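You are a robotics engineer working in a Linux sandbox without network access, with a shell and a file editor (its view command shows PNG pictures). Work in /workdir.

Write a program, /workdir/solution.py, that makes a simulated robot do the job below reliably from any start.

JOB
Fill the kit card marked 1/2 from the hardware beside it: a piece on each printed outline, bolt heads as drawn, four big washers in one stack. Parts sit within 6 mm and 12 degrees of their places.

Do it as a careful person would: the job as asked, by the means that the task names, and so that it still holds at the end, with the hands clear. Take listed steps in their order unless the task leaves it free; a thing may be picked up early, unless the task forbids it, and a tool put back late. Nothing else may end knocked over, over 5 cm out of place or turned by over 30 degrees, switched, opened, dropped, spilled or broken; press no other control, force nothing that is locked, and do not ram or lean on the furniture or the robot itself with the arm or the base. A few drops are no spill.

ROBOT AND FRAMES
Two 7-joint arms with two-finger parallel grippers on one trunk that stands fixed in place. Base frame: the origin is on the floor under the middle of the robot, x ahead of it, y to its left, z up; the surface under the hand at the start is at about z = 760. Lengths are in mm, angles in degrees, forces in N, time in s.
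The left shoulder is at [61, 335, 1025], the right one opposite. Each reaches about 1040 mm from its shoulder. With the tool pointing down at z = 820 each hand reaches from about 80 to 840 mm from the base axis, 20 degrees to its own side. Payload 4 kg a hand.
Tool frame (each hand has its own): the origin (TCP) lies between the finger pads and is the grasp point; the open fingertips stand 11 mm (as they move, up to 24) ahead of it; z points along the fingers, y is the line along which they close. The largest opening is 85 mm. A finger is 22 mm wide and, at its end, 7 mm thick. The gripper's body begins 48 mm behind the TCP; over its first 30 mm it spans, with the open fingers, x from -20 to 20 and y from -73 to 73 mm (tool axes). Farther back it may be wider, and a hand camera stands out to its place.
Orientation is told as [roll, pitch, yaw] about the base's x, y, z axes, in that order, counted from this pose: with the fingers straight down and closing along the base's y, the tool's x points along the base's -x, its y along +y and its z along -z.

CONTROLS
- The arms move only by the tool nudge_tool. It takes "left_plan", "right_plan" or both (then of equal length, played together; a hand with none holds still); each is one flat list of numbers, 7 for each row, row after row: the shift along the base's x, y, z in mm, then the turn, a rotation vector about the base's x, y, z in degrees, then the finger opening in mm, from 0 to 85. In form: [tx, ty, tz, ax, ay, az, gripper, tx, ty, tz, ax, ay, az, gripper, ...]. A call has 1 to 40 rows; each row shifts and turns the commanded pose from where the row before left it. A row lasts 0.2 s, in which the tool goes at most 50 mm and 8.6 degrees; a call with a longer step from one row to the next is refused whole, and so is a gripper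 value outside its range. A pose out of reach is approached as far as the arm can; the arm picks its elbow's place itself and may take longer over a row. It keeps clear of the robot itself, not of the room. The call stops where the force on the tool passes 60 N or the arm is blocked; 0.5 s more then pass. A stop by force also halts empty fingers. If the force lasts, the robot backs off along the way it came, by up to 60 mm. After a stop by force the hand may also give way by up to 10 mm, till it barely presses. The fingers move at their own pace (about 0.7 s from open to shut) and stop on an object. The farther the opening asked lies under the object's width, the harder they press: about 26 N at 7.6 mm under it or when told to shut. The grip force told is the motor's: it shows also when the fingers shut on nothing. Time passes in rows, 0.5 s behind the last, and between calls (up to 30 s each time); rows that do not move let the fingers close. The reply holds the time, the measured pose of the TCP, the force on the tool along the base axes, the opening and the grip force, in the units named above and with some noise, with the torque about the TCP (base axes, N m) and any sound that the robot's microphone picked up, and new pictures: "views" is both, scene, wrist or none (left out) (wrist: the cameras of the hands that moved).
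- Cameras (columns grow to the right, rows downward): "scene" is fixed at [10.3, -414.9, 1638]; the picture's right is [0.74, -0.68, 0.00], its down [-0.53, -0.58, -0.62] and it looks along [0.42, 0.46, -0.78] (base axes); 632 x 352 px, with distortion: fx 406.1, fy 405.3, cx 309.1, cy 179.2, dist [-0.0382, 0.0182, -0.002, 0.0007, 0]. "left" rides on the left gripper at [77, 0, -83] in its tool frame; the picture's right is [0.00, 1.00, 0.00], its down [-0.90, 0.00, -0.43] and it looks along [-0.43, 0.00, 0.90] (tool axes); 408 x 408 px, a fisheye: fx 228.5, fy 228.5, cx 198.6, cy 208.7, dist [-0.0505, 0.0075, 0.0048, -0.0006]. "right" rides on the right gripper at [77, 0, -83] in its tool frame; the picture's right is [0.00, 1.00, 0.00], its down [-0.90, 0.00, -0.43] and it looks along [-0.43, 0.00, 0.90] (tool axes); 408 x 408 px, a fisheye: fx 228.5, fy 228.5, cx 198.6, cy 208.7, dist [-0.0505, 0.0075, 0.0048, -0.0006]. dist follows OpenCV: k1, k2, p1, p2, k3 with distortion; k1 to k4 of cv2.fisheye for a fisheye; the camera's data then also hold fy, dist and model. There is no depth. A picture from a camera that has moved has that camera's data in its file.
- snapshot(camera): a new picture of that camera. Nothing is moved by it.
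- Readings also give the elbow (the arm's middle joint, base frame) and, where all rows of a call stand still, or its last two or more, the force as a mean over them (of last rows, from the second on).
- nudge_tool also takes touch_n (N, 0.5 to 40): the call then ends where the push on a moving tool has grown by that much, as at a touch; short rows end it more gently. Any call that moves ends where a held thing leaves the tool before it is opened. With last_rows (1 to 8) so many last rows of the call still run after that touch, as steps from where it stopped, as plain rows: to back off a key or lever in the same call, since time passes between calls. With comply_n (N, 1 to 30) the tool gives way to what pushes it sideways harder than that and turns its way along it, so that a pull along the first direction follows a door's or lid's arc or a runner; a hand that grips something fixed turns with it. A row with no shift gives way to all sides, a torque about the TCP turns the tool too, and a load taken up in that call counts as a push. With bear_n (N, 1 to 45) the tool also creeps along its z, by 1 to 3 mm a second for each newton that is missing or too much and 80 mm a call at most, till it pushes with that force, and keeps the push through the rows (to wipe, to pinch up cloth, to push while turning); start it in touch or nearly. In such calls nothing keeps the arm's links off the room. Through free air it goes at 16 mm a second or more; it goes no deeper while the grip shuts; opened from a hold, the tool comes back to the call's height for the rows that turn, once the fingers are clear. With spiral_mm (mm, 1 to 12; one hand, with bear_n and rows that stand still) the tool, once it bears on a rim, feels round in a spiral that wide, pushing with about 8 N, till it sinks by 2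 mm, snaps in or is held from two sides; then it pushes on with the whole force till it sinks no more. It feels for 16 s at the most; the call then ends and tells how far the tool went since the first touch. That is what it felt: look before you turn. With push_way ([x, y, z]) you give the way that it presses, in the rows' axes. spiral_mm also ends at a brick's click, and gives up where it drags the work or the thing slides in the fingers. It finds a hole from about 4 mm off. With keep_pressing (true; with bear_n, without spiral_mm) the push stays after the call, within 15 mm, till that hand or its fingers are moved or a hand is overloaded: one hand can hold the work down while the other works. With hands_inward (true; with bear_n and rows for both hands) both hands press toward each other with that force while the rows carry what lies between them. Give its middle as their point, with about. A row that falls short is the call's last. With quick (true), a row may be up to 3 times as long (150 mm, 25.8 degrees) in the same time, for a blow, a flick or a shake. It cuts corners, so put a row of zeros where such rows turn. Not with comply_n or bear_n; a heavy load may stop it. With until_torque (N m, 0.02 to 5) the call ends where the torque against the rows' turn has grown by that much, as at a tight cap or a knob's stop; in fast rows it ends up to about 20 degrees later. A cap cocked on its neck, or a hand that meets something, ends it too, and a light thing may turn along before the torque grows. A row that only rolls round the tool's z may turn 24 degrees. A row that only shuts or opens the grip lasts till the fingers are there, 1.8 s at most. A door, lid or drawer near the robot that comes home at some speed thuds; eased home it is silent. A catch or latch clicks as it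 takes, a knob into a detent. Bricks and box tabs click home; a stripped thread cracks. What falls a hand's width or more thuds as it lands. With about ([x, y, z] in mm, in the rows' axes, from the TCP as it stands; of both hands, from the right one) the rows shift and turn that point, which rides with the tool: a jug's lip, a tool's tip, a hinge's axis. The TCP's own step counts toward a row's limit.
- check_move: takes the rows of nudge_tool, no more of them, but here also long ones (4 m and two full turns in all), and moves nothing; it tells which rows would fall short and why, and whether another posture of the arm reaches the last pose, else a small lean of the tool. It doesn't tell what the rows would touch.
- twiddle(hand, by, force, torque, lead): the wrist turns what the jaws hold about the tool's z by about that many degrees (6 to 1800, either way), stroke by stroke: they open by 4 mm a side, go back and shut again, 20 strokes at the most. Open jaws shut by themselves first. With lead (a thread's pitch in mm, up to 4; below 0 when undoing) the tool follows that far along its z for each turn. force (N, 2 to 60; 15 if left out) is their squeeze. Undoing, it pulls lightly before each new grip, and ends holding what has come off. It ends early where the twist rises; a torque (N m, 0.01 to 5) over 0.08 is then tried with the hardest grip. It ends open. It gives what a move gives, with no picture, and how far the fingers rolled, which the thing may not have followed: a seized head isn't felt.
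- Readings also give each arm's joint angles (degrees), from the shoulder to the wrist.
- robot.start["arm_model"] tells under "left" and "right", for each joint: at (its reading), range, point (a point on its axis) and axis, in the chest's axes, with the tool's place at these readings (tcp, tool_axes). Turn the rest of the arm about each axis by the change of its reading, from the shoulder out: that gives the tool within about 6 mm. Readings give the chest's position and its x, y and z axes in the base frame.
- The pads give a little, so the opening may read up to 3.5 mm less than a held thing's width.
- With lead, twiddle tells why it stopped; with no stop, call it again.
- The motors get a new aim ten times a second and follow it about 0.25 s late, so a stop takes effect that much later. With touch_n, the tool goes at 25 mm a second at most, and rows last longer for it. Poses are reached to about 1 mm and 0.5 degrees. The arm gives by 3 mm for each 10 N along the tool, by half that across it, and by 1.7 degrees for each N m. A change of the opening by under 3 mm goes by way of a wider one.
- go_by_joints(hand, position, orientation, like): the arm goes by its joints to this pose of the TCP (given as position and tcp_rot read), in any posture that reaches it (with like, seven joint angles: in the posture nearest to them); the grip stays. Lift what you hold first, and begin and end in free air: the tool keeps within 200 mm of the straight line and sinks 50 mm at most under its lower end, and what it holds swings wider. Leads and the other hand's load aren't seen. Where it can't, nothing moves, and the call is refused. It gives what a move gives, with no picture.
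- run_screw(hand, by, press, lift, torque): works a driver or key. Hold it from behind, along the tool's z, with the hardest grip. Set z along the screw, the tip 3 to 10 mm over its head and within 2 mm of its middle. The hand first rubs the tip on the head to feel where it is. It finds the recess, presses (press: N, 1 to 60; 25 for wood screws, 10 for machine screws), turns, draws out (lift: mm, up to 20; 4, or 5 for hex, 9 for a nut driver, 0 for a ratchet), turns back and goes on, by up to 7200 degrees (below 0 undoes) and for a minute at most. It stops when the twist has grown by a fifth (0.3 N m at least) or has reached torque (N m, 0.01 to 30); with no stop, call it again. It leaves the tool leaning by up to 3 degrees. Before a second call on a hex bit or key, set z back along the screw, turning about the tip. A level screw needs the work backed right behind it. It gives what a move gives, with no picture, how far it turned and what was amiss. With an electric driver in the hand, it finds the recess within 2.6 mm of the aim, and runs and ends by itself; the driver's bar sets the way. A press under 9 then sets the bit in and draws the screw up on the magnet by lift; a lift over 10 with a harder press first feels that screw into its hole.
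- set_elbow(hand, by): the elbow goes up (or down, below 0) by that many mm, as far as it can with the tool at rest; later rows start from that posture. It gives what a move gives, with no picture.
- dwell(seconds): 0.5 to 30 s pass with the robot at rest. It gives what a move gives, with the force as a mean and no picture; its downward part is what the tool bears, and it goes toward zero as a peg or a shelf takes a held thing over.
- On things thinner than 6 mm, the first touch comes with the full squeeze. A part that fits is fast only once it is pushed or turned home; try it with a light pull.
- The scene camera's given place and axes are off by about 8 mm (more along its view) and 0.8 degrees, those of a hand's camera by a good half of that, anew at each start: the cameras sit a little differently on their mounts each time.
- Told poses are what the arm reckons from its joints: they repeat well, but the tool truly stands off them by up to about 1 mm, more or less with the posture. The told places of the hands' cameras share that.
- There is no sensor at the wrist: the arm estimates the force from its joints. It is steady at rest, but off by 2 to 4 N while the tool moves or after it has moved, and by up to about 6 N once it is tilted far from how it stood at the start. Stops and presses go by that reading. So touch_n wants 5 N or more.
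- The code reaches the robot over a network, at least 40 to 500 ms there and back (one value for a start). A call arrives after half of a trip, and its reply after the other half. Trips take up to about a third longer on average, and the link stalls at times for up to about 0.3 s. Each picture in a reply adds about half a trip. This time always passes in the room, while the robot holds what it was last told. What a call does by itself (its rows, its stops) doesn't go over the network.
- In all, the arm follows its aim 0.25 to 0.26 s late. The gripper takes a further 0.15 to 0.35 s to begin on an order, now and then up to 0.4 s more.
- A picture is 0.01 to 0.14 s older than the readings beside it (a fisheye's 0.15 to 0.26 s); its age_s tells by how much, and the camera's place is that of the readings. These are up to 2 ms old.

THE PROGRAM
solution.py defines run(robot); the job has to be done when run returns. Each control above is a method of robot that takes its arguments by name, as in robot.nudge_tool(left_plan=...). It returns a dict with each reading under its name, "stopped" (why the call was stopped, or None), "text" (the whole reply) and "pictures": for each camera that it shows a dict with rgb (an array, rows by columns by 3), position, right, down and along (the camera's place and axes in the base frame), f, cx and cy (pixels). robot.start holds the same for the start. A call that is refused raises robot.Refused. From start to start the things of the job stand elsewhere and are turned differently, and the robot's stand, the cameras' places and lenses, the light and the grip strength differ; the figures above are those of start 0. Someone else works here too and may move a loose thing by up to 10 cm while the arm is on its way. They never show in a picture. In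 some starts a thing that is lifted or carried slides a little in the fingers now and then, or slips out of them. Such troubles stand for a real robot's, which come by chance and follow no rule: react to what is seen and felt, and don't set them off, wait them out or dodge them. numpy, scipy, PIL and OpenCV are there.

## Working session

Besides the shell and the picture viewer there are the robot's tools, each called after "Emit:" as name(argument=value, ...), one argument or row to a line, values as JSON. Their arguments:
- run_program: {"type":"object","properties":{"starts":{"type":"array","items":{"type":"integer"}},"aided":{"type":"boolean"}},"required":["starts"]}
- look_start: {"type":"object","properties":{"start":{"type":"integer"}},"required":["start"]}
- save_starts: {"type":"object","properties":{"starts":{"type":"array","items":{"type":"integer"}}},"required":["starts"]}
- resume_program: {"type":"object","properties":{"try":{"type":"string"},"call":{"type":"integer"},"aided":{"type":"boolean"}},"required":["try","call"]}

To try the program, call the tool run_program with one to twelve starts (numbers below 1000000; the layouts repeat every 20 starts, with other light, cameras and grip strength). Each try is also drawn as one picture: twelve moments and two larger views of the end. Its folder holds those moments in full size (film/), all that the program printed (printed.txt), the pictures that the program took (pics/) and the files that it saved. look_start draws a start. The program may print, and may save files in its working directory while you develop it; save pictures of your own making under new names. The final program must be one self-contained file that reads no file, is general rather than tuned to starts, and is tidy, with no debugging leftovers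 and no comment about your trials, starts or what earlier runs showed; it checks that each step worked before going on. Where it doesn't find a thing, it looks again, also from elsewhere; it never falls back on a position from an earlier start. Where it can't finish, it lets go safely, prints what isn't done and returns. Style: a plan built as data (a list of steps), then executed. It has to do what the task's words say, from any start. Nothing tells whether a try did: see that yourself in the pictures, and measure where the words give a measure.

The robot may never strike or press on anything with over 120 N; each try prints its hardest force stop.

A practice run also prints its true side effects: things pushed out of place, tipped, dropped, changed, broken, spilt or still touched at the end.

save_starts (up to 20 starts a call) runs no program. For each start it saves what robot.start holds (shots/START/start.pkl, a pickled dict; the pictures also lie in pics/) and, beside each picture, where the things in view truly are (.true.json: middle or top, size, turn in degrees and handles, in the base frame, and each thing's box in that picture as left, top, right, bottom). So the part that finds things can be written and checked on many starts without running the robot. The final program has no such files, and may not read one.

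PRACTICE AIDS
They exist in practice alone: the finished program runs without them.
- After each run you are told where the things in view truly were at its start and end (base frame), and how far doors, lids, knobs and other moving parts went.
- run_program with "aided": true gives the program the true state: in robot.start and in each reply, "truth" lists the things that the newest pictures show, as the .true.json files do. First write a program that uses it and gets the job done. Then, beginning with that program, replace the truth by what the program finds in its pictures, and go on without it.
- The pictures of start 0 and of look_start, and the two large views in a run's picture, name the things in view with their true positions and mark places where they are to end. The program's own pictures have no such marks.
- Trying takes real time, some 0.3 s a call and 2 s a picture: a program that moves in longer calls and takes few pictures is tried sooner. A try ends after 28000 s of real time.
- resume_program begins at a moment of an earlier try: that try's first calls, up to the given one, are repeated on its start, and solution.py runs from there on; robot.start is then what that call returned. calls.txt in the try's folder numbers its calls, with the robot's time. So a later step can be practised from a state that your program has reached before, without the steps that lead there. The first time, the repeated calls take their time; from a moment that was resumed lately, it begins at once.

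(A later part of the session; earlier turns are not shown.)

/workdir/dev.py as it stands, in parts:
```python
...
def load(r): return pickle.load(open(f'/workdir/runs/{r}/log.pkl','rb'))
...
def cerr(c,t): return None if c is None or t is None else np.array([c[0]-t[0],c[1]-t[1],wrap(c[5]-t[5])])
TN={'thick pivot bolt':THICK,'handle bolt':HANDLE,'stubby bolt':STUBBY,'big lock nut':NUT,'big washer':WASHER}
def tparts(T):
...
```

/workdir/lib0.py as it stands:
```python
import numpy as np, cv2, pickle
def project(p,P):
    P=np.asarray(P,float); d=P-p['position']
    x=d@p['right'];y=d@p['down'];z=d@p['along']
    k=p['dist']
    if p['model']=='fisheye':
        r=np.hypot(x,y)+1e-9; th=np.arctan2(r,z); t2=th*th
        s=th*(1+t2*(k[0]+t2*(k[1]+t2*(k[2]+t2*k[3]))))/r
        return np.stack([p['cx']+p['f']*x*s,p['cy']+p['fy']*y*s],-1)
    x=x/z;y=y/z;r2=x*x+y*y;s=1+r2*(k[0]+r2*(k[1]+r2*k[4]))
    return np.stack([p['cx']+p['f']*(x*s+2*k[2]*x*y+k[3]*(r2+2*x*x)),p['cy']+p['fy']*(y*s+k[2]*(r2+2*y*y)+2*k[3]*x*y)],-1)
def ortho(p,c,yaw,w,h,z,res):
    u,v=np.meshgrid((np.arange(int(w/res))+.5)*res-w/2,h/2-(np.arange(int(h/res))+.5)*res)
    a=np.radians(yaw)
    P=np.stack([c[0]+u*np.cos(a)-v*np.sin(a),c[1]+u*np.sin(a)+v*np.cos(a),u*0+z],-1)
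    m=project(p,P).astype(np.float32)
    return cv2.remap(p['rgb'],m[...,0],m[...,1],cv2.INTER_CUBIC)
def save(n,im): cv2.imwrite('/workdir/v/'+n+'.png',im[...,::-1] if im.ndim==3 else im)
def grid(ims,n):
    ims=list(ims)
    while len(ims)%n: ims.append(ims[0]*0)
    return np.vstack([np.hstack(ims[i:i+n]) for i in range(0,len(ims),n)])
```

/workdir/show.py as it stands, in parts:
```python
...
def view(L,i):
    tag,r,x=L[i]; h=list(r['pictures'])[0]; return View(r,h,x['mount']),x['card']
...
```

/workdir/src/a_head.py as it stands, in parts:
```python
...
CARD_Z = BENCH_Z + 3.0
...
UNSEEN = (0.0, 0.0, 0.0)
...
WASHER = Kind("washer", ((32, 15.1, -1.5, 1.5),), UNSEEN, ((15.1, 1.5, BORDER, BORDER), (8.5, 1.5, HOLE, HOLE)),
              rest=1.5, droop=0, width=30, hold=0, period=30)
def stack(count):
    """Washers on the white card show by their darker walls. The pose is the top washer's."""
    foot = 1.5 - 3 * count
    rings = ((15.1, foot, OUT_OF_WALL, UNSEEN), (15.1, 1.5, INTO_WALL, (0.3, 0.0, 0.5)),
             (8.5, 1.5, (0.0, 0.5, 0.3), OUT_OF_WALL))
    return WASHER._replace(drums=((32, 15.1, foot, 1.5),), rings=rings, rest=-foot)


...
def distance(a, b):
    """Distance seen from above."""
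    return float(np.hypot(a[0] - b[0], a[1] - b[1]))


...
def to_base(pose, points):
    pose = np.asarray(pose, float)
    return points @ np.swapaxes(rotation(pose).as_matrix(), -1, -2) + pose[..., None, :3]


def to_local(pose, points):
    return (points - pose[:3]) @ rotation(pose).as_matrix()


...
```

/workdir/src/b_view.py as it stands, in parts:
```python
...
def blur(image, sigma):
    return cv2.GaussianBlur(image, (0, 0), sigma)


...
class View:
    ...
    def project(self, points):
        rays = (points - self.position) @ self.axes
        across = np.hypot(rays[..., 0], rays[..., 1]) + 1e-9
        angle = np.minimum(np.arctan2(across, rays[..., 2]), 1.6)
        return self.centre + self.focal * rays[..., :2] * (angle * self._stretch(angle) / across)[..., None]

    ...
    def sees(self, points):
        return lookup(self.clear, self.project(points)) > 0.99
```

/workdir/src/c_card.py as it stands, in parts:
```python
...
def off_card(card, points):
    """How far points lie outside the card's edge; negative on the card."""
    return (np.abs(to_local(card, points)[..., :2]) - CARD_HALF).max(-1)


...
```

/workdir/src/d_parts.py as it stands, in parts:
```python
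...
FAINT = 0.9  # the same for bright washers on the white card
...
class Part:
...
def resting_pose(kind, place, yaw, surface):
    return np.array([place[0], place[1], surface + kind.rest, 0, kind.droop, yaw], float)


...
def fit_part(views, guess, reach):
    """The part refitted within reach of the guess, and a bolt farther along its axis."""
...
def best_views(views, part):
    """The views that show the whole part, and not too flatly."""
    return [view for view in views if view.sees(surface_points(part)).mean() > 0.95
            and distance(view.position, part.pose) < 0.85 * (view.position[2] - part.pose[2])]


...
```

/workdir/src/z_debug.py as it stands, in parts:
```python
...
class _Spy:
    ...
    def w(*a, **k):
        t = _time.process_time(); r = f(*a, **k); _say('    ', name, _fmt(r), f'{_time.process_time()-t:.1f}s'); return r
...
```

```bash
cd /workdir && python ev.py 019 && grep -nE "^(1[0-9][0-9]|2[0-9][0-9]) " runs/019_start50/out.txt | grep -E "count_stack/lower|square|take/|transfer/lower|let_go" | cut -c1-170 | sed -E 's/ J \[[^]]*\]//' | head -60; cat show.py
```

```text
019_start44 True th 1.0/0 th 2.1/0 ha 2.1/0 st 1.4/0 st 2.2/1 st 1.0/0 st 0.1/0 lo 1.3/0 lo 0.5/-1 wa 1.8 wa 0.5 wa 0.5 wa 0.5 [(103, 'improve/transfer/look', 'injected: the held thing left'), (137, 'improve/transfer/look', 'injected: the held thing left'), (156, 'improve/transfer/lower', 'injected: the held thing left')]
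    probes [786.6, 789.5, 789.4, 792.1, 795.1, 798.0, 798.0]
    l [   5   -1  -32   59  -18   18 -135] [ 73  58  20 138  28  77  77]    r [ -90  -50 -109  102  -54   11 -123] [ 68  36  41 144  41  77 175]  untwists 6
019_start46 True th 0.5/-1 th 0.5/0 ha 2.1/0 st 0.9/-1 st 0.4/-1 st 0.2/0 st 1.4/-1 lo 0.8/0 lo 0.6/-1 wa 2.2 wa 1.3 wa 0.6 wa 0.6 [(104, 'improve/transfer/lower', 'injected: the held thing left'), (123, 'improve/transfer/look', 'injected: the held thing left'), (141, 'improve/transfer/look', 'injected: the held thing left')]
    probes [789.6, 789.6, 789.6, 792.5, 795.5, 798.2, 798.5]
    l [ -67   -7  -48  106   -8   15 -129] [ 44  41  12 142  41  70 140]    r [ -24   -4  -44   68  -23   18 -136] [ 69  51  27 142  34  77 135]  untwists 4
019_start49 True th 0.2/0 th 2.1/0 ha 1.8/0 st 1.2/-1 st 2.1/0 st 1.2/0 st 2.3/0 lo 0.5/0 lo 1.0/0 wa 0.0 wa 1.0 wa 1.0 wa 1.0 [(103, 'improve/transfer/look', 'injected: the held thing left'), (163, 'improve/transfer/look', 'injected: the held thing left'), (181, 'improve/transfer/look', 'injected: the held thing left')]
    probes [786.6, 789.5, 792.4, 795.0, 795.2, 795.1, 798.0, 797.9]
    l [ -41  -10  -36   90  -18   16 -130] [ 66  43  20 139  33  72 104]    r [-108  -44 -123   93  -46   11 -128] [ 57  47   8 143  53  77 164]  untwists 5
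019_start50 False th 1.9/1 th 0.9/0 ha 0.8/0 st 1.0/1 st 1.0/1 st 1.1/0 st 1.1/1 lo 1.7/1 lo 2.0/1 wa 17.3 BAD(z-0,t0) wa 3.8 wa 2.3 wa 4.4 [(103, 'improve/transfer/look', 'injected: the held thing left'), (122, 'improve/transfer/look', 'injected: the held thing left'), (140, 'improve/transfer/look', 'injected: the held thing left')]
    probes [786.8, 790.1, 790.0, 792.8, 795.8, 798.7, 798.9]
    l [ -27    2  -42   69  -14   30 -113] [ 44  55  14 121  35  75  98]    r [ -48    2  -42   68  -22   29 -118] [ 49  53  25 120  36  76 130]  untwists 4
239:100 transfer/take/lower r 290.0 [598.8, -201.1, 801.5] [0.1, 0.3, -84.7] F [-1.4, -1.1, -1.2] w 46.4  
240:101 transfer/take/set_fingers r 291.7 [598.9, -201.1, 801.8] [0.1, 0.3, -84.7] F [-1.2, -2.1, -0.9] w 30.4  
243:104 withdraw/let_go/set_fingers r 298.6 [495.8, -82.2, 849.4] [0.2, -0.1, -95.5] F [-2.0, 0.5, -0.8] w 8.0  
248:107 fill/count_stack/lower r 305.8 [495.8, -81.7, 786.8] [-0.1, -0.1, -95.4] F [-2.8, -1.6, 2.0] w 0.0  
303:119 transfer/take/lower r 351.4 [530.9, -147.3, 782.0] [0.0, 0.0, 90.6] F [-1.5, -0.1, -0.5] w 46.4  
304:120 transfer/take/set_fingers r 352.8 [531.3, -147.3, 784.2] [-0.2, -0.2, 90.6] F [0.3, 0.7, 1.6] w 30.4  
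307:123 withdraw/let_go/set_fingers r 359.8 [495.9, -81.6, 849.4] [-0.1, 0.2, 84.6] F [-1.1, 0.7, -0.3] w 8.0  
312:126 fill/count_stack/lower r 367.1 [495.9, -81.7, 790.1] [0.0, 0.0, 84.6] F [-1.4, 0.0, -1.5] w 0.0 stopped in row 15 (right hand): 
361:137 transfer/take/lower r 411.2 [603.6, -250.7, 801.0] [-0.2, -0.2, 120.5] F [0.5, 0.7, -1.4] w 46.1  
362:138 transfer/take/set_fingers r 412.6 [603.7, -251.6, 801.2] [0.0, 0.2, 120.8] F [-2.2, 0.2, -0.4] w 28.5  
365:141 withdraw/let_go/set_fingers r 418.7 [545.1, -232.3, 849.8] [-0.1, 0.0, 114.5] F [-1.1, 0.4, -0.2] w 8.0  
370:144 fill/count_stack/lower r 426.8 [496.6, -81.8, 790.0] [0.1, -0.1, 114.6] F [-1.1, 0.0, 0.6] w 0.0 stopped in row 15 (right hand): 
420:156 transfer/take/lower r 472.0 [598.7, -250.5, 801.0] [0.2, 0.1, 98.0] F [-1.4, -1.3, 0.0] w 46.1  
421:157 transfer/take/set_fingers r 473.8 [598.8, -250.5, 801.3] [0.1, 0.1, 98.0] F [-1.1, -1.3, -0.2] w 30.4  
425:160 improve/transfer/lower r 481.0 [495.9, -81.9, 789.7] [0.2, 0.0, 84.4] F [-0.5, -0.9, -0.9] w 30.4  
426:161 transfer/let_go/set_fingers r 482.2 [495.9, -81.9, 789.7] [0.2, 0.0, 84.4] F [-0.8, -0.6, -0.4] w 37.6  
432:165 improve/count_stack/lower r 490.3 [496.6, -81.2, 792.8] [-0.1, 0.0, 84.8] F [-0.3, -1.3, 0.8] w 0.0 stopped in row 13 (right han
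439:169 transfer/take/lower r 498.0 [608.3, -300.3, 801.8] [0.1, 0.1, 98.2] F [-1.8, -0.5, -1.3] w 46.4  
440:170 transfer/take/set_fingers r 499.9 [608.4, -300.3, 802.1] [0.1, 0.2, 98.2] F [-1.9, -0.1, -1.4] w 30.4  
444:173 improve/transfer/lower r 507.5 [496.0, -82.5, 793.4] [-0.3, -0.1, 84.5] F [-1.7, 1.3, -1.0] w 30.4  
445:174 transfer/let_go/set_fingers r 508.7 [496.1, -82.4, 793.6] [-0.3, -0.2, 84.5] F [-0.9, 0.4, -0.3] w 37.6  
451:178 improve/count_stack/lower r 516.5 [496.9, -81.4, 795.8] [0.0, 0.1, 84.5] F [-2.0, 0.4, 2.4] w 0.0 stopped in row 12 (right hand)
458:182 transfer/take/lower r 524.7 [612.5, -350.7, 801.3] [0.0, -0.1, 98.0] F [-1.0, 1.2, -1.3] w 46.4  
459:183 transfer/take/set_fingers r 526.6 [612.5, -350.7, 801.4] [0.0, -0.1, 98.0] F [-1.1, 1.0, -0.7] w 30.4  
463:186 improve/transfer/lower r 534.4 [495.9, -82.1, 797.0] [0.1, 0.1, 84.4] F [-1.7, 1.3, -0.9] w 30.4  
464:187 transfer/let_go/set_fingers r 535.6 [495.9, -82.0, 797.1] [0.1, 0.1, 84.4] F [-1.3, 1.5, -0.9] w 37.6  
470:191 improve/count_stack/lower r 543.4 [497.0, -81.2, 798.7] [-0.1, -0.1, 84.5] F [-1.4, 0.1, -0.9] w 0.0 stopped in row 11 (right ha
472:193 fill/improve/square_stack r 547.6 [495.5, -82.2, 825.6] [0.4, 0.2, 174.7] F [-2.1, 1.2, 0.2] w 52.0  
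473:194 improve/square_stack/lower r 550.6 [495.3, -81.7, 787.7] [-0.1, 0.2, 174.6] F [-0.6, -1.4, -0.9] w 52.0  
474:195 improve/square_stack/set_fingers r 552.5 [496.2, -80.7, 789.6] [-0.4, -0.1, 174.7] F [-1.3, 0.3, 4.4] w 30.7  
475:196 square_stack/let_go/set_fingers r 553.7 [495.7, -82.1, 788.5] [0.1, 0.1, 174.6] F [1.5, -1.3, 1.0] w 38.1  
476:197 improve/square_stack/rise r 554.9 [495.9, -82.0, 825.6] [0.1, 0.0, 174.7] F [-0.6, -0.4, -1.2] w 38.1  
477:198 fill/improve/square_stack r 557.9 [495.7, -81.8, 824.9] [-0.1, -0.1, -95.6] F [-1.0, -0.6, 0.1] w 52.0  
478:199 improve/square_stack/lower r 560.9 [495.7, -81.7, 787.2] [0.0, -0.1, -95.7] F [-1.1, -1.1, -0.5] w 52.0  
479:200 improve/square_stack/set_fingers r 562.6 [495.9, -81.4, 789.5] [0.1, 0.0, -95.7] F [-0.3, -0.4, 2.9] w 30.4  
480:201 square_stack/let_go/set_fingers r 564.1 [496.1, -81.1, 788.6] [0.3, 0.0, -95.7] F [0.0, 0.2, 2.6] w 38.4  
481:202 improve/square_stack/rise r 565.4 [495.8, -81.1, 824.7] [0.2, 0.0, -95.8] F [-1.2, 0.2, -1.5] w 38.1  
485:204 improve/square_stack/count_stack r 569.0 [496.2, -82.3, 815.7] [-0.3, 0.0, -95.4] F [-1.1, -0.3, -0.2] w 0.0  
486:205 square_stack/count_stack/lower r 571.8 [496.9, -81.9, 798.9] [-0.1, 0.1, -95.4] F [-1.3, 0.0, 0.7] w 0.0 stopped in row 11 (right 
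487:206 square_stack/count_stack/rise r 573.0 [496.6, -82.1, 826.4] [0.0, 0.1, -95.4] F [-0.7, 0.0, -1.5] w 0.0  
493:209 transfer/take/lower r 580.5 [498.5, -258.3, 785.0] [0.0, 0.0, -63.8] F [-0.8, 0.3, 0.2] w 40.0  
494:210 transfer/take/set_fingers r 581.8 [498.6, -258.3, 785.1] [0.0, 0.0, -63.8] F [-1.1, 0.4, 0.2] w 24.0  
498:213 improve/transfer/lower r 589.4 [440.2, -31.7, 788.7] [0.0, -0.3, -35.3] F [-0.2, -0.3, -0.2] w 24.0  
499:214 transfer/let_go/set_fingers r 590.9 [440.3, -31.7, 788.7] [-0.2, 0.1, -35.3] F [0.2, -1.0, -1.4] w 31.2  
510:219 transfer/take/lower r 602.2 [499.6, -435.6, 785.8] [0.0, -0.2, -94.1] F [-2.1, -0.7, -0.3] w 40.3  
511:220 transfer/take/set_fingers r 603.6 [499.6, -435.6, 785.8] [0.0, -0.2, -94.1] F [-1.8, -0.9, -0.8] w 24.0  
515:223 improve/transfer/lower r 612.4 [436.6, -75.0, 788.1] [0.2, -0.1, -95.7] F [-0.2, -1.6, 0.7] w 24.0  
516:224 transfer/let_go/set_fingers r 613.7 [436.5, -75.0, 788.0] [0.2, -0.1, -95.7] F [-1.5, -0.4, -1.0] w 31.2  
import sys
from dev import *
def view(L,i):
    tag,r,x=L[i]; h=list(r['pictures'])[0]; return View(r,h,x['mount']),x['card']
if __name__=='__main__':
    L=load(sys.argv[1]); mode=sys.argv[2]; ims=[]
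    for i in map(int,sys.argv[3:]):
        v,c=view(L,i)
        if mode=='d':
            D=detect_parts(v,c,list(TN.values()),()); print(i,[(d.kind.name,d.pose[[0,1,2,5]].round().tolist(),round(d.score,1)) for d in D])
            ims+=[draw(v,D,f=2),cv2.resize(np.dstack([(np.clip(greyness(v,c),0,1)**2*255).astype(np.uint8)]*3),None,fx=2,fy=2)]
        else: ims.append(cv2.resize(np.ascontiguousarray(v.picture['rgb']),None,fx=float(mode),fy=float(mode),interpolation=cv2.INTER_CUBIC))
    save('a',mosaic(ims,min(len(ims),2 if mode=='d' else 3)))
```

```bash
cd /workdir && cat dev.py && cat > t_stack.py <<'E'
import sys
from dev import *
from show import view
L=load(sys.argv[1]); ims=[]
for i,(tag,r,x) in enumerate(L):
    if i<int(sys.argv[2]) or i>int(sys.argv[3]) or not r['pictures'] or x is None or not any(k in tag for k in sys.argv[4:]): continue
    v,c=view(L,i); p=to_base(c,np.array([[87.,-2,3]]))
    px=v.project(p)[0]
    if not v.sees(p[None])[0,0]: continue
    im=cv2.getRectSubPix(np.ascontiguousarray(v.picture['rgb']),(90,90),tuple(map(float,px)))
    im=cv2.resize(im,None,fx=3,fy=3,interpolation=cv2.INTER_CUBIC); cv2.putText(im,str(i),(4,14),0,0.5,(255,0,0),1)
    ims.append(im)
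    print(i,tag,[(np.round(to_local(c,np.array(t['centre'],float))-[87,-2,0]).astype(int).tolist(),t.get('tilt')) for t in r.get('truth',[]) if t['name']=='big washer' and distance(t['centre'],p[0])<60])
save('a',mosaic(ims,5))
E
python t_stack.py 019_start50 120 240 count_stack inspect
```

```text
import glob,pickle,time,os
for f in sorted(glob.glob('/workdir/src/[a-y]_*.py')): exec(compile(open(f).read(),f,'exec'))
from lib0 import save,grid as mosaic
np.set_printoptions(suppress=True,precision=1,linewidth=200)
def load(r): return pickle.load(open(f'/workdir/runs/{r}/log.pkl','rb'))
def tcard(T):
    t=[t for t in T if 'pivot hardware card' in t['name']]
    return np.array([*t[0]['centre'][:2],763,0,0,t[0]['yaw']]) if t else None
def cerr(c,t): return None if c is None or t is None else np.array([c[0]-t[0],c[1]-t[1],wrap(c[5]-t[5])])
TN={'thick pivot bolt':THICK,'handle bolt':HANDLE,'stubby bolt':STUBBY,'big lock nut':NUT,'big washer':WASHER}
def tparts(T):
    out=[]
    for t in T:
        if t['name'] in TN:
            k=TN[t['name']]; z=t['centre'][2]
            levels=np.array([760,763,766,769,772,780] if k is WASHER else [760,763])+k.rest
            zz=levels[np.abs(levels-z).argmin()]
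            if abs(zz-z)<1.3 and abs(t['tilt']-k.droop)<2: out.append(Part(k,np.array([*t['centre'][:2],zz,0,k.droop,t['yaw']])))
    return out
def draw(v,parts,c=None,half=45,f=4,cols=((255,0,0),(0,255,0))):
    im=cv2.resize(np.ascontiguousarray(v.picture['rgb']),None,fx=f,fy=f,interpolation=cv2.INTER_CUBIC)
    for i,p in enumerate(parts):
        for q in v.project(to_base(p.pose,outline(v,p.kind,p.pose)[0])): cv2.circle(im,tuple(np.round((q+.5)*f-.5).astype(int).tolist()),1,cols[i%len(cols)],-1)
    if c is None: return im
    c=v.project(c[:3]); return cv2.getRectSubPix(im,(2*half*f,2*half*f),tuple(c*f))
124 count_stack/look_down_on/look [([-7, 13, 1], 0)]
131 inspect/look_from/look [([-7, 13, 1], 0)]
132 inspect/look_from/look [([-7, 13, 1], 0)]
133 inspect/look_from/look [([-7, 13, 1], 0)]
134 inspect/look_from/look [([-7, 13, 1], 0)]
142 count_stack/look_down_on/look [([-7, 13, 1], 0)]
150 inspect/look_from/look [([-7, 13, 1], 0)]
151 inspect/look_from/look [([-7, 14, 1], 0)]
152 inspect/look_from/look [([-7, 13, 1], 0)]
153 inspect/look_from/look [([-7, 13, 1], 0)]
163 count_stack/look_down_on/look [([-8, 15, 1], 0), ([1, -1, 3], 9)]
176 count_stack/look_down_on/look [([-8, 14, 1], 0), ([1, -1, 3], 9), ([2, 0, 7], 9)]
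189 count_stack/look_down_on/look [([-8, 14, 1], 0), ([2, -2, 3], 8), ([2, -1, 6], 8), ([1, -1, 9], 8)]
203 count_stack/look_down_on/look [([-7, 14, 1], 0), ([-2, -3, 3], 8), ([-2, -1, 7], 8), ([-2, -3, 9], 8)]
227 inspect/look_from/look [([-7, 15, 1], 0), ([-2, -3, 3], 8), ([-2, -1, 7], 8), ([-2, -4, 9], 8)]
228 inspect/look_from/look [([-7, 14, 1], 0), ([-3, -3, 3], 8), ([-2, -1, 7], 8), ([-3, -4, 9], 8)]
229 inspect/look_from/look [([-7, 14, 1], 0), ([-3, -4, 3], 8), ([-2, -1, 7], 8), ([-3, -5, 9], 8)]
230 inspect/look_from/look [([-7, 14, 1], 0), ([-2, -4, 3], 8), ([-1, -2, 7], 8), ([-2, -5, 9], 8)]
```

View /workdir/v/a.png

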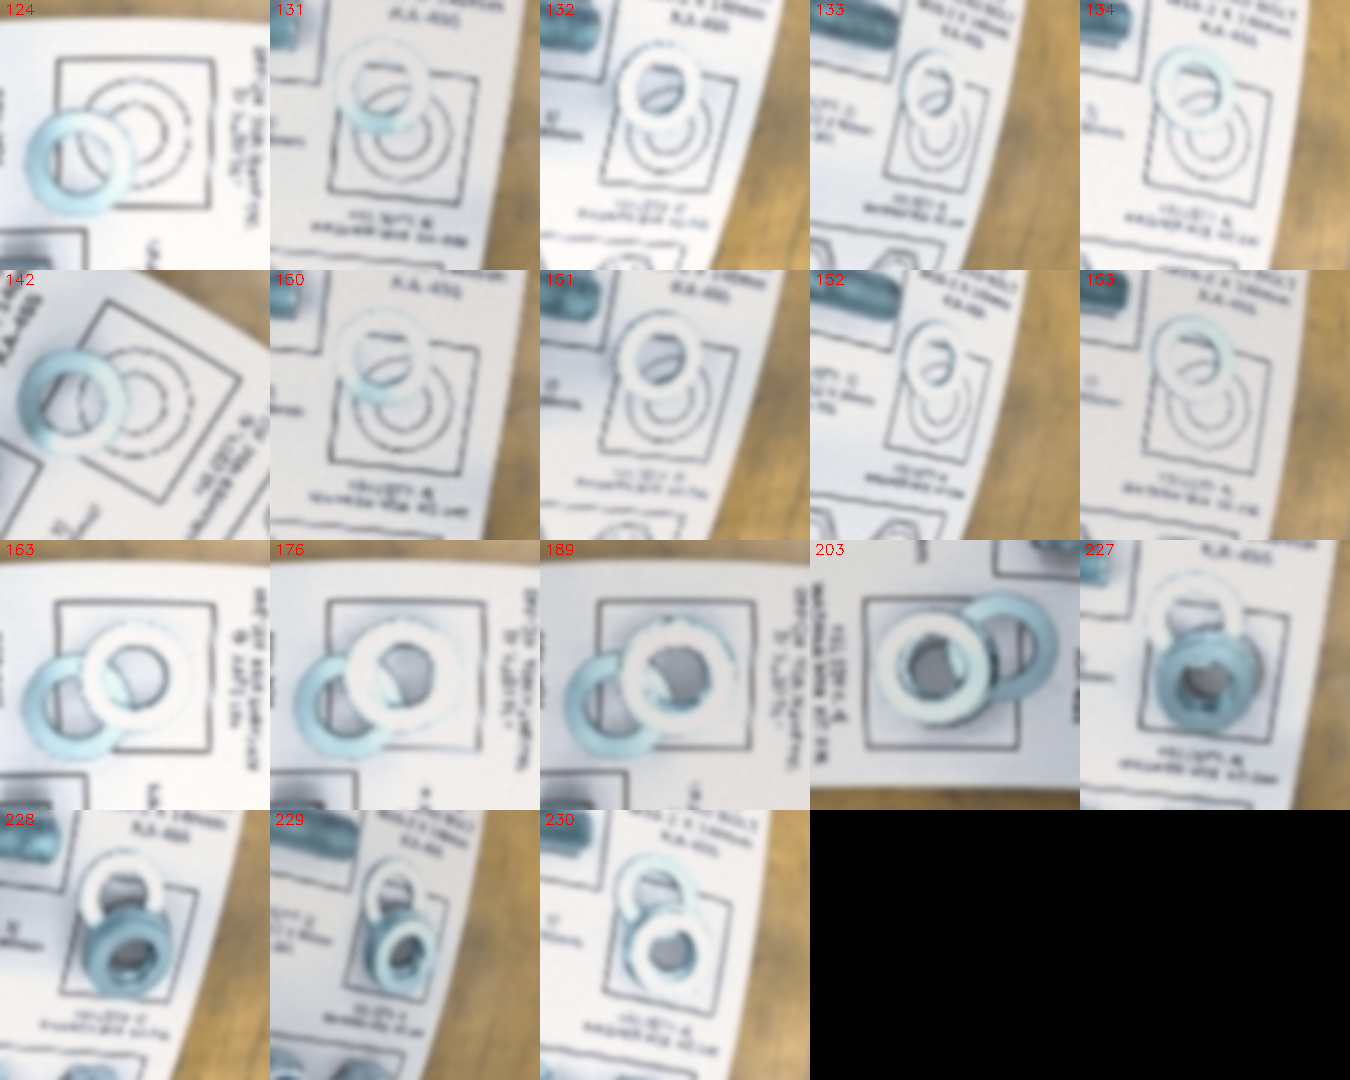

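```bash
cd /workdir && cat > t_top.py <<'E'
import sys
from dev import *
from show import view
R=[]
for d in sorted(sum([glob.glob(f'/workdir/runs/{a}*') for a in sys.argv[1:]],[])):
    if not os.path.exists(d+'/log.pkl'): continue
    L=pickle.load(open(d+'/log.pkl','rb'))
    for i,(tag,r,x) in enumerate(L):
        if not r['pictures'] or x is None or x['card'] is None or 'look_down_on' not in tag or 'truth' not in r: continue
        v,c=view(L,i); p=to_base(c,np.array([[87.,-2,0]]))[0]
        if distance(v.position,p)>40: continue
        W=sorted([np.array(t['centre'],float) for t in r['truth'] if t['name']=='big washer' and distance(t['centre'],p)<30],key=lambda w:w[2])
        if not W: continue
        n=int(round((W[-1][2]-761.3)/3))
        f=fit_part([v],Part(stack(1),resting_pose(WASHER,p,0,CARD_Z+3*(n-1))),24)
        g=fit_part([v],Part(stack(n),resting_pose(WASHER,p,0,CARD_Z+3*(n-1))),3)
        R.append((n,distance(f.pose,W[-1]),f.score,g.score,distance(W[-1],p),distance(v.position,p)))
        if R[-1][1]>2 or R[-1][4]>4 or f.score<FAINT: print(d[-11:],i,np.round(R[-1],2).tolist())
R=np.array(R)
for n in (1,2,3,4):
    Q=R[R[:,0]==n]; print(n,len(Q),'err',np.percentile(Q[:,1],[50,95,100]),'score',np.round(np.percentile(Q[:,2],[0,5,50]),2).tolist())
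E
time python t_top.py 011 012 013 014 017 018 019
```

```text
/011_start6 146 [4.0, 2.45, 0.69, 0.76, 0.39, 25.47]
/011_start8 151 [4.0, 2.1, 0.96, 1.22, 1.9, 24.45]
/011_start9 146 [4.0, 1.6, 0.89, 0.96, 1.99, 18.81]
012_start12 156 [4.0, 1.34, 0.78, 0.92, 1.26, 26.33]
012_start19 146 [4.0, 0.47, 0.83, 0.93, 0.8, 25.09]
013_start21 97 [1.0, 1.82, 0.56, 0.56, 1.47, 18.71]
013_start21 110 [2.0, 1.29, 0.67, 0.68, 1.9, 18.16]
013_start21 123 [3.0, 2.17, 0.8, 0.84, 1.11, 18.31]
013_start24 107 [1.0, 1.13, 0.54, 0.54, 0.7, 20.32]
013_start24 120 [2.0, 0.23, 0.76, 0.78, 0.3, 20.38]
013_start24 133 [3.0, 0.07, 0.82, 0.89, 1.55, 20.58]
013_start24 146 [4.0, 0.86, 0.83, 0.96, 0.88, 20.76]
013_start32 117 [1.0, 0.78, 0.58, 0.58, 0.53, 22.59]
013_start32 130 [2.0, 1.0, 0.77, 0.84, 0.68, 22.73]
013_start38 97 [1.0, 0.53, 0.54, 0.54, 0.54, 24.85]
013_start38 110 [2.0, 0.29, 0.78, 0.88, 0.85, 25.44]
013_start38 123 [3.0, 1.86, 0.82, 0.94, 1.39, 25.26]
014_start40 125 [1.0, 0.29, 0.64, 0.64, 0.13, 20.68]
014_start40 138 [2.0, 0.28, 0.75, 0.8, 0.91, 21.43]
014_start41 110 [1.0, 1.93, 0.54, 0.54, 2.61, 20.72]
014_start41 123 [2.0, 0.91, 0.75, 0.77, 1.26, 20.34]
014_start41 136 [3.0, 0.84, 0.88, 0.96, 1.29, 20.06]
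014_start42 107 [1.0, 0.73, 0.47, 0.47, 1.28, 19.26]
014_start42 120 [2.0, 0.29, 0.75, 0.76, 0.48, 18.84]
014_start42 133 [3.0, 0.75, 0.89, 0.92, 1.48, 18.95]
014_start43 126 [1.0, 1.01, 0.49, 0.49, 0.85, 26.39]
014_start43 139 [2.0, 0.98, 0.62, 0.68, 0.82, 26.58]
014_start43 152 [3.0, 1.01, 0.72, 0.81, 1.51, 26.17]
014_start43 165 [4.0, 1.89, 0.88, 1.06, 0.86, 25.58]
014_start43 179 [4.0, 1.01, 0.89, 1.13, 0.23, 25.9]
014_start45 125 [1.0, 0.38, 0.55, 0.55, 0.83, 31.27]
014_start45 135 [1.0, 0.58, 0.53, 0.53, 0.78, 30.62]
014_start45 150 [1.0, 0.62, 0.63, 0.63, 0.97, 30.88]
014_start45 166 [1.0, 0.39, 0.63, 0.63, 1.06, 30.5]
014_start45 181 [1.0, 0.31, 0.59, 0.59, 1.01, 30.47]
014_start45 197 [1.0, 0.34, 0.62, 0.62, 0.94, 29.9]
014_start45 212 [1.0, 0.6, 0.52, 0.52, 0.97, 29.99]
014_start45 228 [1.0, 0.58, 0.63, 0.63, 1.09, 30.52]
014_start45 267 [1.0, 0.56, 0.6, 0.6, 0.97, 29.44]
014_start47 121 [1.0, 0.46, 0.49, 0.49, 0.59, 22.42]
014_start47 134 [2.0, 1.86, 0.63, 0.65, 1.66, 22.34]
014_start47 147 [3.0, 0.99, 0.88, 0.95, 1.26, 21.77]
014_start47 160 [4.0, 0.31, 0.86, 0.96, 1.65, 21.96]
017_start45 123 [1.0, 1.05, 0.5, 0.5, 3.21, 31.3]
017_start45 143 [2.0, 0.42, 0.65, 0.74, 1.16, 31.22]
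017_start45 153 [2.0, 0.87, 0.69, 0.76, 0.91, 30.37]
017_start45 174 [3.0, 0.3, 0.79, 0.85, 1.33, 31.01]
017_start46 105 [1.0, 0.66, 0.49, 0.49, 1.15, 17.83]
017_start46 123 [1.0, 0.5, 0.49, 0.49, 1.59, 18.19]
017_start46 140 [1.0, 1.25, 0.39, 0.39, 1.25, 17.62]
017_start46 183 [1.0, 0.21, 0.55, 0.55, 0.9, 32.56]
017_start46 192 [2.0, 0.78, 0.67, 0.67, 0.68, 17.91]
017_start46 205 [3.0, 0.6, 0.81, 0.84, 0.61, 17.91]
017_start46 218 [4.0, 1.53, 0.89, 0.94, 1.29, 18.22]
017_start46 232 [4.0, 0.94, 0.88, 0.94, 0.51, 18.09]
017_start48 125 [1.0, 7.48, 0.55, 0.24, 0.4, 28.84]
017_start48 135 [1.0, 0.43, 0.6, 0.6, 0.38, 28.86]
017_start48 147 [1.0, 0.9, 0.62, 0.62, 0.28, 29.37]
017_start48 167 [1.0, 0.66, 0.62, 0.62, 0.2, 28.41]
017_start48 200 [3.0, 0.88, 0.89, 1.12, 0.88, 28.93]
017_start48 302 [4.0, 9.79, 0.82, 1.03, 10.15, 27.8]
018_start49 107 [1.0, 0.39, 0.4, 0.4, 0.51, 26.23]
018_start49 120 [2.0, 0.66, 0.63, 0.71, 0.26, 26.33]
018_start49 133 [3.0, 0.51, 0.74, 0.87, 0.71, 25.5]
018_start49 146 [4.0, 1.69, 0.72, 0.78, 0.4, 26.19]
018_start50 107 [1.0, 1.04, 0.39, 0.39, 1.24, 25.25]
018_start50 120 [2.0, 0.91, 0.64, 0.67, 1.03, 25.05]
018_start50 133 [3.0, 1.55, 0.74, 0.81, 0.72, 25.31]
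018_start50 146 [4.0, 0.85, 0.9, 1.03, 0.14, 25.45]
018_start50 160 [4.0, 1.29, 0.81, 0.94, 0.14, 26.5]
018_start53 107 [1.0, 0.53, 0.38, 0.38, 1.02, 24.67]
018_start53 120 [2.0, 0.88, 0.68, 0.71, 0.26, 22.87]
018_start53 133 [3.0, 0.94, 0.84, 0.95, 1.2, 24.01]
018_start61 97 [1.0, 0.63, 0.63, 0.63, 0.71, 21.34]
018_start61 110 [2.0, 0.35, 0.86, 0.9, 0.54, 21.92]
019_start44 128 [1.0, 22.97, 0.25, 0.27, 4.39, 24.33]
019_start44 139 [1.0, 7.5, 0.28, 0.25, 4.64, 24.34]
019_start44 159 [2.0, 2.75, 0.47, 0.48, 1.14, 24.52]
019_start44 182 [3.0, 0.8, 0.59, 0.67, 0.74, 24.43]
019_start44 195 [4.0, 1.02, 0.62, 0.76, 0.76, 25.5]
019_start44 209 [4.0, 0.83, 0.85, 1.07, 1.53, 25.97]
019_start46 106 [1.0, 1.15, 0.46, 0.46, 1.85, 18.48]
019_start46 125 [1.0, 1.02, 0.47, 0.47, 2.31, 17.88]
019_start46 143 [1.0, 8.26, 0.54, 0.32, 2.14, 18.24]
019_start46 164 [2.0, 8.1, 0.49, 0.46, 1.8, 17.42]
019_start46 177 [3.0, 1.51, 0.74, 0.75, 1.0, 17.71]
019_start46 204 [4.0, 0.6, 0.84, 0.9, 0.53, 18.14]
019_start49 128 [1.0, 0.69, 0.45, 0.45, 0.61, 26.88]
019_start49 141 [2.0, 0.61, 0.57, 0.62, 0.75, 26.23]
019_start49 154 [3.0, 0.34, 0.76, 0.88, 1.92, 26.89]
019_start49 165 [3.0, 0.64, 0.77, 0.87, 1.7, 26.17]
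019_start49 183 [3.0, 0.68, 0.85, 0.92, 0.98, 25.65]
019_start50 124 [1.0, 2.08, 0.33, 0.17, 15.19, 25.7]
019_start50 142 [1.0, 2.12, 0.43, 0.25, 14.91, 24.99]
019_start50 163 [2.0, 1.24, 0.44, 0.46, 0.97, 25.46]
019_start50 176 [3.0, 1.17, 0.48, 0.54, 1.65, 25.82]
019_start50 189 [4.0, 0.6, 0.57, 0.67, 1.32, 25.04]
019_start50 203 [4.0, 0.89, 0.68, 0.77, 4.25, 25.26]
1 39 err [ 0.7  7.6 23. ] score [0.25, 0.32, 0.54]
2 21 err [0.9 2.7 8.1] score [0.44, 0.47, 0.67]
3 23 err [0.8 1.8 2.2] score [0.48, 0.6, 0.82]
4 55 err [0.9 2.  9.8] score [0.57, 0.69, 0.95]
real	0m24.934s
user	0m23.195s
sys	0m1.272s
```

```bash
cd /workdir && cat > t_set.py <<'E'
import sys
from dev import *
from show import view
S=[]
for d in sorted(sum([glob.glob(f'/workdir/runs/{a}*') for a in sys.argv[1:]],[])):
    if not os.path.exists(d+'/log.pkl'): continue
    L=pickle.load(open(d+'/log.pkl','rb'))
    for i,(tag,r,x) in enumerate(L):
        if not r['pictures'] or x is None or x['card'] is None or not ('look_down_on' in tag or 'inspect' in tag) or 'truth' not in r: continue
        v,c=view(L,i); p=to_base(c,np.array([[87.,-2,0]]))[0]
        if 'look_down_on' in tag and distance(v.position,p)>60: continue
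        W=sorted([np.array(t['centre'],float) for t in r['truth'] if t['name']=='big washer' and off_card(c,np.array(t['centre'],float))<0],key=lambda w:w[2])
        S.append((d.split('/')[-1],i,'close' if 'look_down_on' in tag else 'insp',L[i],W,p))
pickle.dump(S,open('wset.pkl','wb')); print(len(S))
E
python t_set.py 011 012 013 014 017 018 019
cat > t_look.py <<'E'
from dev import *
from show import view
S=pickle.load(open('wset.pkl','rb')); ims=[]; seen=set()
for name,i,k,e,W,p in S:
    if len(W)!=1 or (name,k) in seen or k!='close': continue
    seen.add((name,k))
    if len(seen)%2: continue
    v,c=view([e],0); px=tuple(map(float,v.project(W[0][None])[0]))
    a=cv2.getRectSubPix(np.ascontiguousarray(v.picture['rgb']),(70,70),px)
    r=cv2.getRectSubPix(blur(v.redness,0.8),(70,70),px); r=np.dstack([np.clip(160+(r-np.median(r))*2000,0,255).astype(np.uint8)]*3)
    ims.append(cv2.resize(np.hstack([a,r]),None,fx=2.4,fy=2.4,interpolation=cv2.INTER_CUBIC))
save('a',mosaic(ims[:20],4))
E
python t_look.py
```

```text
753
```

View /workdir/v/a.png

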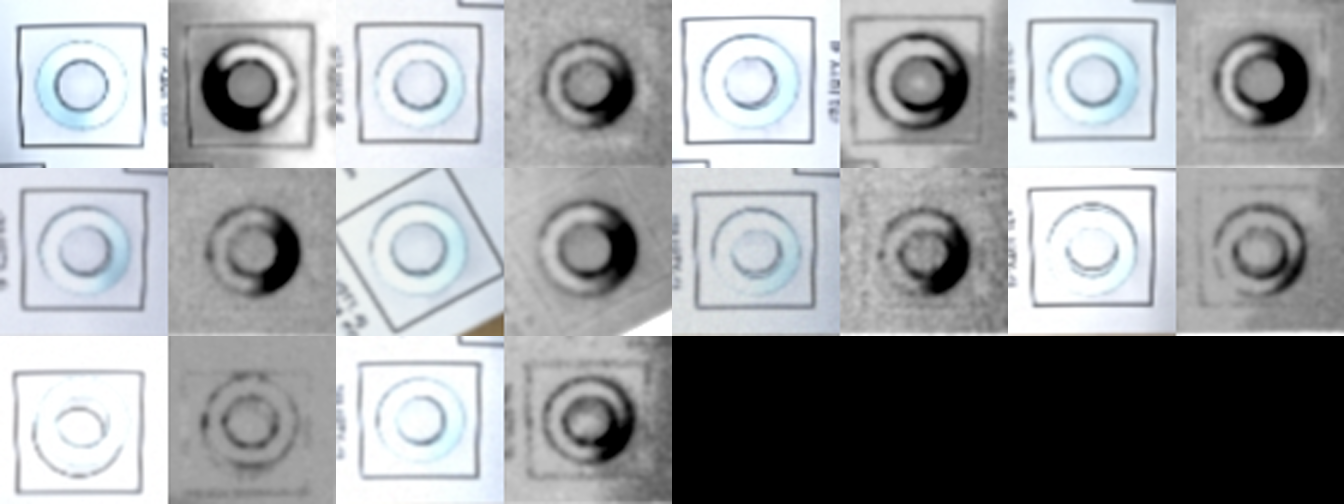

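```bash
cd /workdir && cat > t_top.py <<'E'
import sys
from dev import *
from show import view
S=pickle.load(open('wset.pkl','rb'))
G=[]
for name,i,k,e,W,p in S:
    v,c=view([e],0)
    if k=='insp' and G and G[-1][0]==name and G[-1][2]==k and i-G[-1][1]<=5 and len(G[-1][3])<4: G[-1][3].append(v); G[-1][4]=W if len(W)>len(G[-1][4]) else G[-1][4]
    else: G.append([name,i,k,[v],W,p,c])
T=(1,0,0); N=(-1,0,0)
V={'t15.8/7.8':((15.8,1.5,T,T),(7.8,1.5,N,N)),
   't15.5/8':((15.5,0,T,T),(8,0,N,N)),
   'foot':((15.6,-1.5,T,UNSEEN),(15.6,1.5,UNSEEN,T),(8,1.5,N,UNSEEN),(8,-1.5,UNSEEN,N)),
   'foot16':((16,-1.5,T,UNSEEN),(16,1.5,UNSEEN,T),(7.6,1.5,N,UNSEEN),(7.6,-1.5,UNSEEN,N)),
   }
if __name__=='__main__':
  for key,rings in V.items():
    kind=stack(1)._replace(rings=rings); R=[]
    for name,i,k,vs,W,p,c in G:
        W=[w for w in W if distance(w,p)<45]
        n=int(round((W[-1][2]-761.3)/3)) if W else 0
        g=Part(kind,resting_pose(WASHER,p,0,CARD_Z+3*max(n-1,0)))
        vs=best_views(vs,g)
        if not vs: continue
        f=fit_part(vs,g,24)
        R.append((k=='close',n,distance(f.pose,W[-1]) if W else 0,f.score))
    R=np.array(R); print(key)
    for cl in (1,0):
      for n in range(5):
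        Q=R[(R[:,0]==cl)&(R[:,1]==n)]
        if len(Q): print('  ',cl,n,len(Q),'err',np.percentile(Q[:,2],[50,95,100]),'score',np.round(np.percentile(Q[:,3],[0,5,50,95,100]),2).tolist())
E
time python t_top.py
```

```text
bash:  4624 Killed                     python t_top.py

real	2m25.092s
user	0m6.297s
sys	0m45.989s
```

```bash
cd /workdir && free -m | head -2 && cat > t_top.py <<'E'
import sys
from dev import *
from show import view
def groups():
    S=pickle.load(open('wset.pkl','rb')); G=[]
    for name,i,k,e,W,p in S:
        if k=='insp' and G and G[-1][0]==name and G[-1][2]==k and i-G[-1][1]<=5 and len(G[-1][3])<4: G[-1][3].append(e); G[-1][4]=W if len(W)>len(G[-1][4]) else G[-1][4]
        else: G.append([name,i,k,[e],W,p,e[2]['card']])
    for g in G: yield g[:3]+[[view([e],0)[0] for e in g[3]]]+g[4:]
T=(1,0,0); N=(-1,0,0)
V={'t15.8/7.8':((15.8,1.5,T,T),(7.8,1.5,N,N)),
   't15.5/8':((15.5,0,T,T),(8,0,N,N)),
   'foot':((15.6,-1.5,T,UNSEEN),(15.6,1.5,UNSEEN,T),(8,1.5,N,UNSEEN),(8,-1.5,UNSEEN,N)),
   'foot16':((16,-1.5,T,UNSEEN),(16,1.5,UNSEEN,T),(7.6,1.5,N,UNSEEN),(7.6,-1.5,UNSEEN,N)),
   }
if __name__=='__main__':
  RR={k:[] for k in V}
  for name,i,k,vs,W,p,c in groups():
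    W=[w for w in W if distance(w,p)<45]
    n=int(round((W[-1][2]-761.3)/3)) if W else 0
    for key,rings in V.items():
        g=Part(stack(1)._replace(rings=rings),resting_pose(WASHER,p,0,CARD_Z+3*max(n-1,0)))
        vs=best_views(vs,g)
        if not vs: continue
        f=fit_part(vs,g,24)
        RR[key].append((k=='close',n,distance(f.pose,W[-1]) if W else 0,f.score))
  for key,R in RR.items():
    R=np.array(R); print(key)
    for cl in (1,0):
      for n in range(5):
        Q=R[(R[:,0]==cl)&(R[:,1]==n)]
        if len(Q): print('  ',cl,n,len(Q),'err',np.percentile(Q[:,2],[50,95,100]),'score',np.round(np.percentile(Q[:,3],[0,5,50,95,100]),2).tolist())
E
time python t_top.py
```

```text
               total        used        free      shared  buff/cache   available
Mem:            3984         241        3842          13          47        3742
t15.8/7.8
   1 0 23 err [0. 0. 0.] score [0.25, 0.25, 0.99, 1.3, 1.35]
   1 1 39 err [0.7 1.7 1.9] score [0.33, 0.52, 1.03, 1.26, 1.69]
   1 2 21 err [ 1.  17.7 27.4] score [0.37, 0.5, 0.97, 1.15, 1.37]
   1 3 23 err [ 1.4 18.2 21.2] score [0.34, 0.52, 0.82, 1.18, 1.21]
   1 4 59 err [ 1.3  9.4 20.8] score [0.45, 0.52, 0.8, 1.58, 1.78]
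   0 0 73 err [0. 0. 0.] score [0.29, 0.31, 0.35, 0.71, 0.82]
   0 1 24 err [1.3 7.6 7.7] score [0.38, 0.4, 0.56, 1.15, 1.53]
   0 2 2 err [4.6 6.8 7. ] score [0.58, 0.58, 0.61, 0.63, 0.63]
   0 3 9 err [6.1 7.5 7.6] score [0.81, 0.83, 0.91, 1.2, 1.2]
   0 4 39 err [7.5 8.8 8.9] score [0.74, 0.77, 0.88, 0.97, 1.05]
t15.5/8
   1 0 23 err [0. 0. 0.] score [0.25, 0.26, 0.92, 1.28, 1.37]
   1 1 39 err [ 0.8 21.7 28.1] score [0.25, 0.38, 1.03, 1.24, 1.88]
   1 2 21 err [ 1.2 22.9 27.3] score [0.37, 0.41, 0.77, 1.24, 1.32]
   1 3 23 err [ 2.  15.8 22.4] score [0.35, 0.52, 0.69, 1.08, 1.12]
   1 4 59 err [ 1.4  9.6 23.2] score [0.42, 0.5, 0.7, 1.55, 1.79]
   0 0 73 err [0. 0. 0.] score [0.3, 0.31, 0.35, 0.71, 0.84]
   0 1 24 err [1.  6.9 7. ] score [0.39, 0.42, 0.57, 1.16, 1.59]
   0 2 2 err [6.  6.1 6.1] score [0.61, 0.62, 0.65, 0.67, 0.68]
   0 3 9 err [5.  6.4 6.5] score [0.87, 0.9, 0.99, 1.27, 1.27]
   0 4 39 err [6.7 8.  8.1] score [0.82, 0.83, 0.96, 1.07, 1.12]
foot
   1 0 23 err [0. 0. 0.] score [0.25, 0.25, 0.99, 1.31, 1.37]
   1 1 39 err [ 0.7  4.  22.6] score [0.26, 0.41, 1.03, 1.26, 1.75]
   1 2 21 err [ 0.9 17.9 27.6] score [0.37, 0.51, 0.89, 1.18, 1.33]
   1 3 23 err [ 1.5 18.5 22.2] score [0.34, 0.53, 0.8, 1.18, 1.19]
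   1 4 59 err [ 1.3 16.8 23.1] score [0.43, 0.52, 0.78, 1.66, 1.83]
   0 0 73 err [0. 0. 0.] score [0.28, 0.31, 0.35, 0.85, 1.0]
   0 1 24 err [0.6 7.6 7.7] score [0.36, 0.38, 0.68, 1.22, 1.58]
   0 2 2 err [4.2 6.6 6.9] score [0.6, 0.61, 0.7, 0.79, 0.8]
   0 3 9 err [2.2 6.1 6.3] score [0.76, 0.77, 1.07, 1.43, 1.44]
   0 4 39 err [6.7 8.4 8.6] score [0.71, 0.74, 0.87, 1.08, 1.1]
foot16
   1 0 23 err [0. 0. 0.] score [0.25, 0.25, 1.01, 1.28, 1.3]
   1 1 39 err [0.7 1.7 1.8] score [0.43, 0.66, 1.07, 1.24, 1.51]
   1 2 21 err [ 0.8  1.6 17.6] score [0.54, 0.63, 1.07, 1.29, 1.37]
   1 3 23 err [ 1.   1.8 16.7] score [0.46, 0.59, 0.95, 1.28, 1.38]
   1 4 59 err [ 0.9  8.1 17.6] score [0.52, 0.58, 1.02, 1.69, 1.8]
   0 0 73 err [0. 0. 0.] score [0.29, 0.31, 0.35, 0.91, 1.02]
   0 1 24 err [0.6 1.6 1.7] score [0.43, 0.44, 0.77, 1.2, 1.5]
   0 2 2 err [4.3 7.  7.3] score [0.56, 0.58, 0.76, 0.93, 0.95]
   0 3 9 err [1.8 6.8 7. ] score [0.7, 0.71, 1.2, 1.51, 1.51]
   0 4 39 err [6.9 8.7 9.2] score [0.65, 0.72, 0.8, 1.21, 1.28]
real	1m42.080s
user	1m41.107s
sys	0m0.935s
```

```bash
cd /workdir && cat > t_look.py <<'E'
from t_top import *
def crop(v,p,txt=''):
    px=tuple(map(float,v.project(p[None,:3])[0]))
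    a=cv2.getRectSubPix(np.ascontiguousarray(v.picture['rgb']),(80,80),px)
    r=cv2.getRectSubPix(blur(v.redness,0.8),(80,80),px); r=np.dstack([np.clip(160+(r-np.median(r))*2000,0,255).astype(np.uint8)]*3)
    im=cv2.resize(np.hstack([a,r]),None,fx=2,fy=2,interpolation=cv2.INTER_CUBIC); cv2.putText(im,txt,(2,12),0,0.4,(255,0,0),1); return im
if __name__=='__main__':
  ims=[]
  for name,i,k,vs,W,p,c in groups():
    if W or k!='close' or len(ims)>=8: continue
    f=fit_part(vs,Part(stack(1)._replace(rings=V['foot16']),resting_pose(WASHER,p,0,CARD_Z)),24)
    ims.append(crop(vs[0],p,f'{name} {i} {f.score:.2f}'))
  for name in ('018_start49','018_start50','018_start53','013_start21'):
    L=load(name); I=[i for i,(t,r,x) in enumerate(L) if t.endswith('transfer/look') and abs(r['right_gripper_width']-30)<2 and 'right' in r['pictures']]
    J=[i for i,(t,r,x) in enumerate(L) if t.endswith('count_stack/look_down_on/look')]
    for i in I[1],J[0]:
        v,c=view(L,i); ims.append(crop(v,to_base(c,np.array([[87.,-2,0]]))[0],f'{name} {i}'))
  save('a',mosaic(ims,4))
E
python t_look.py
```

```text
(no output)
```

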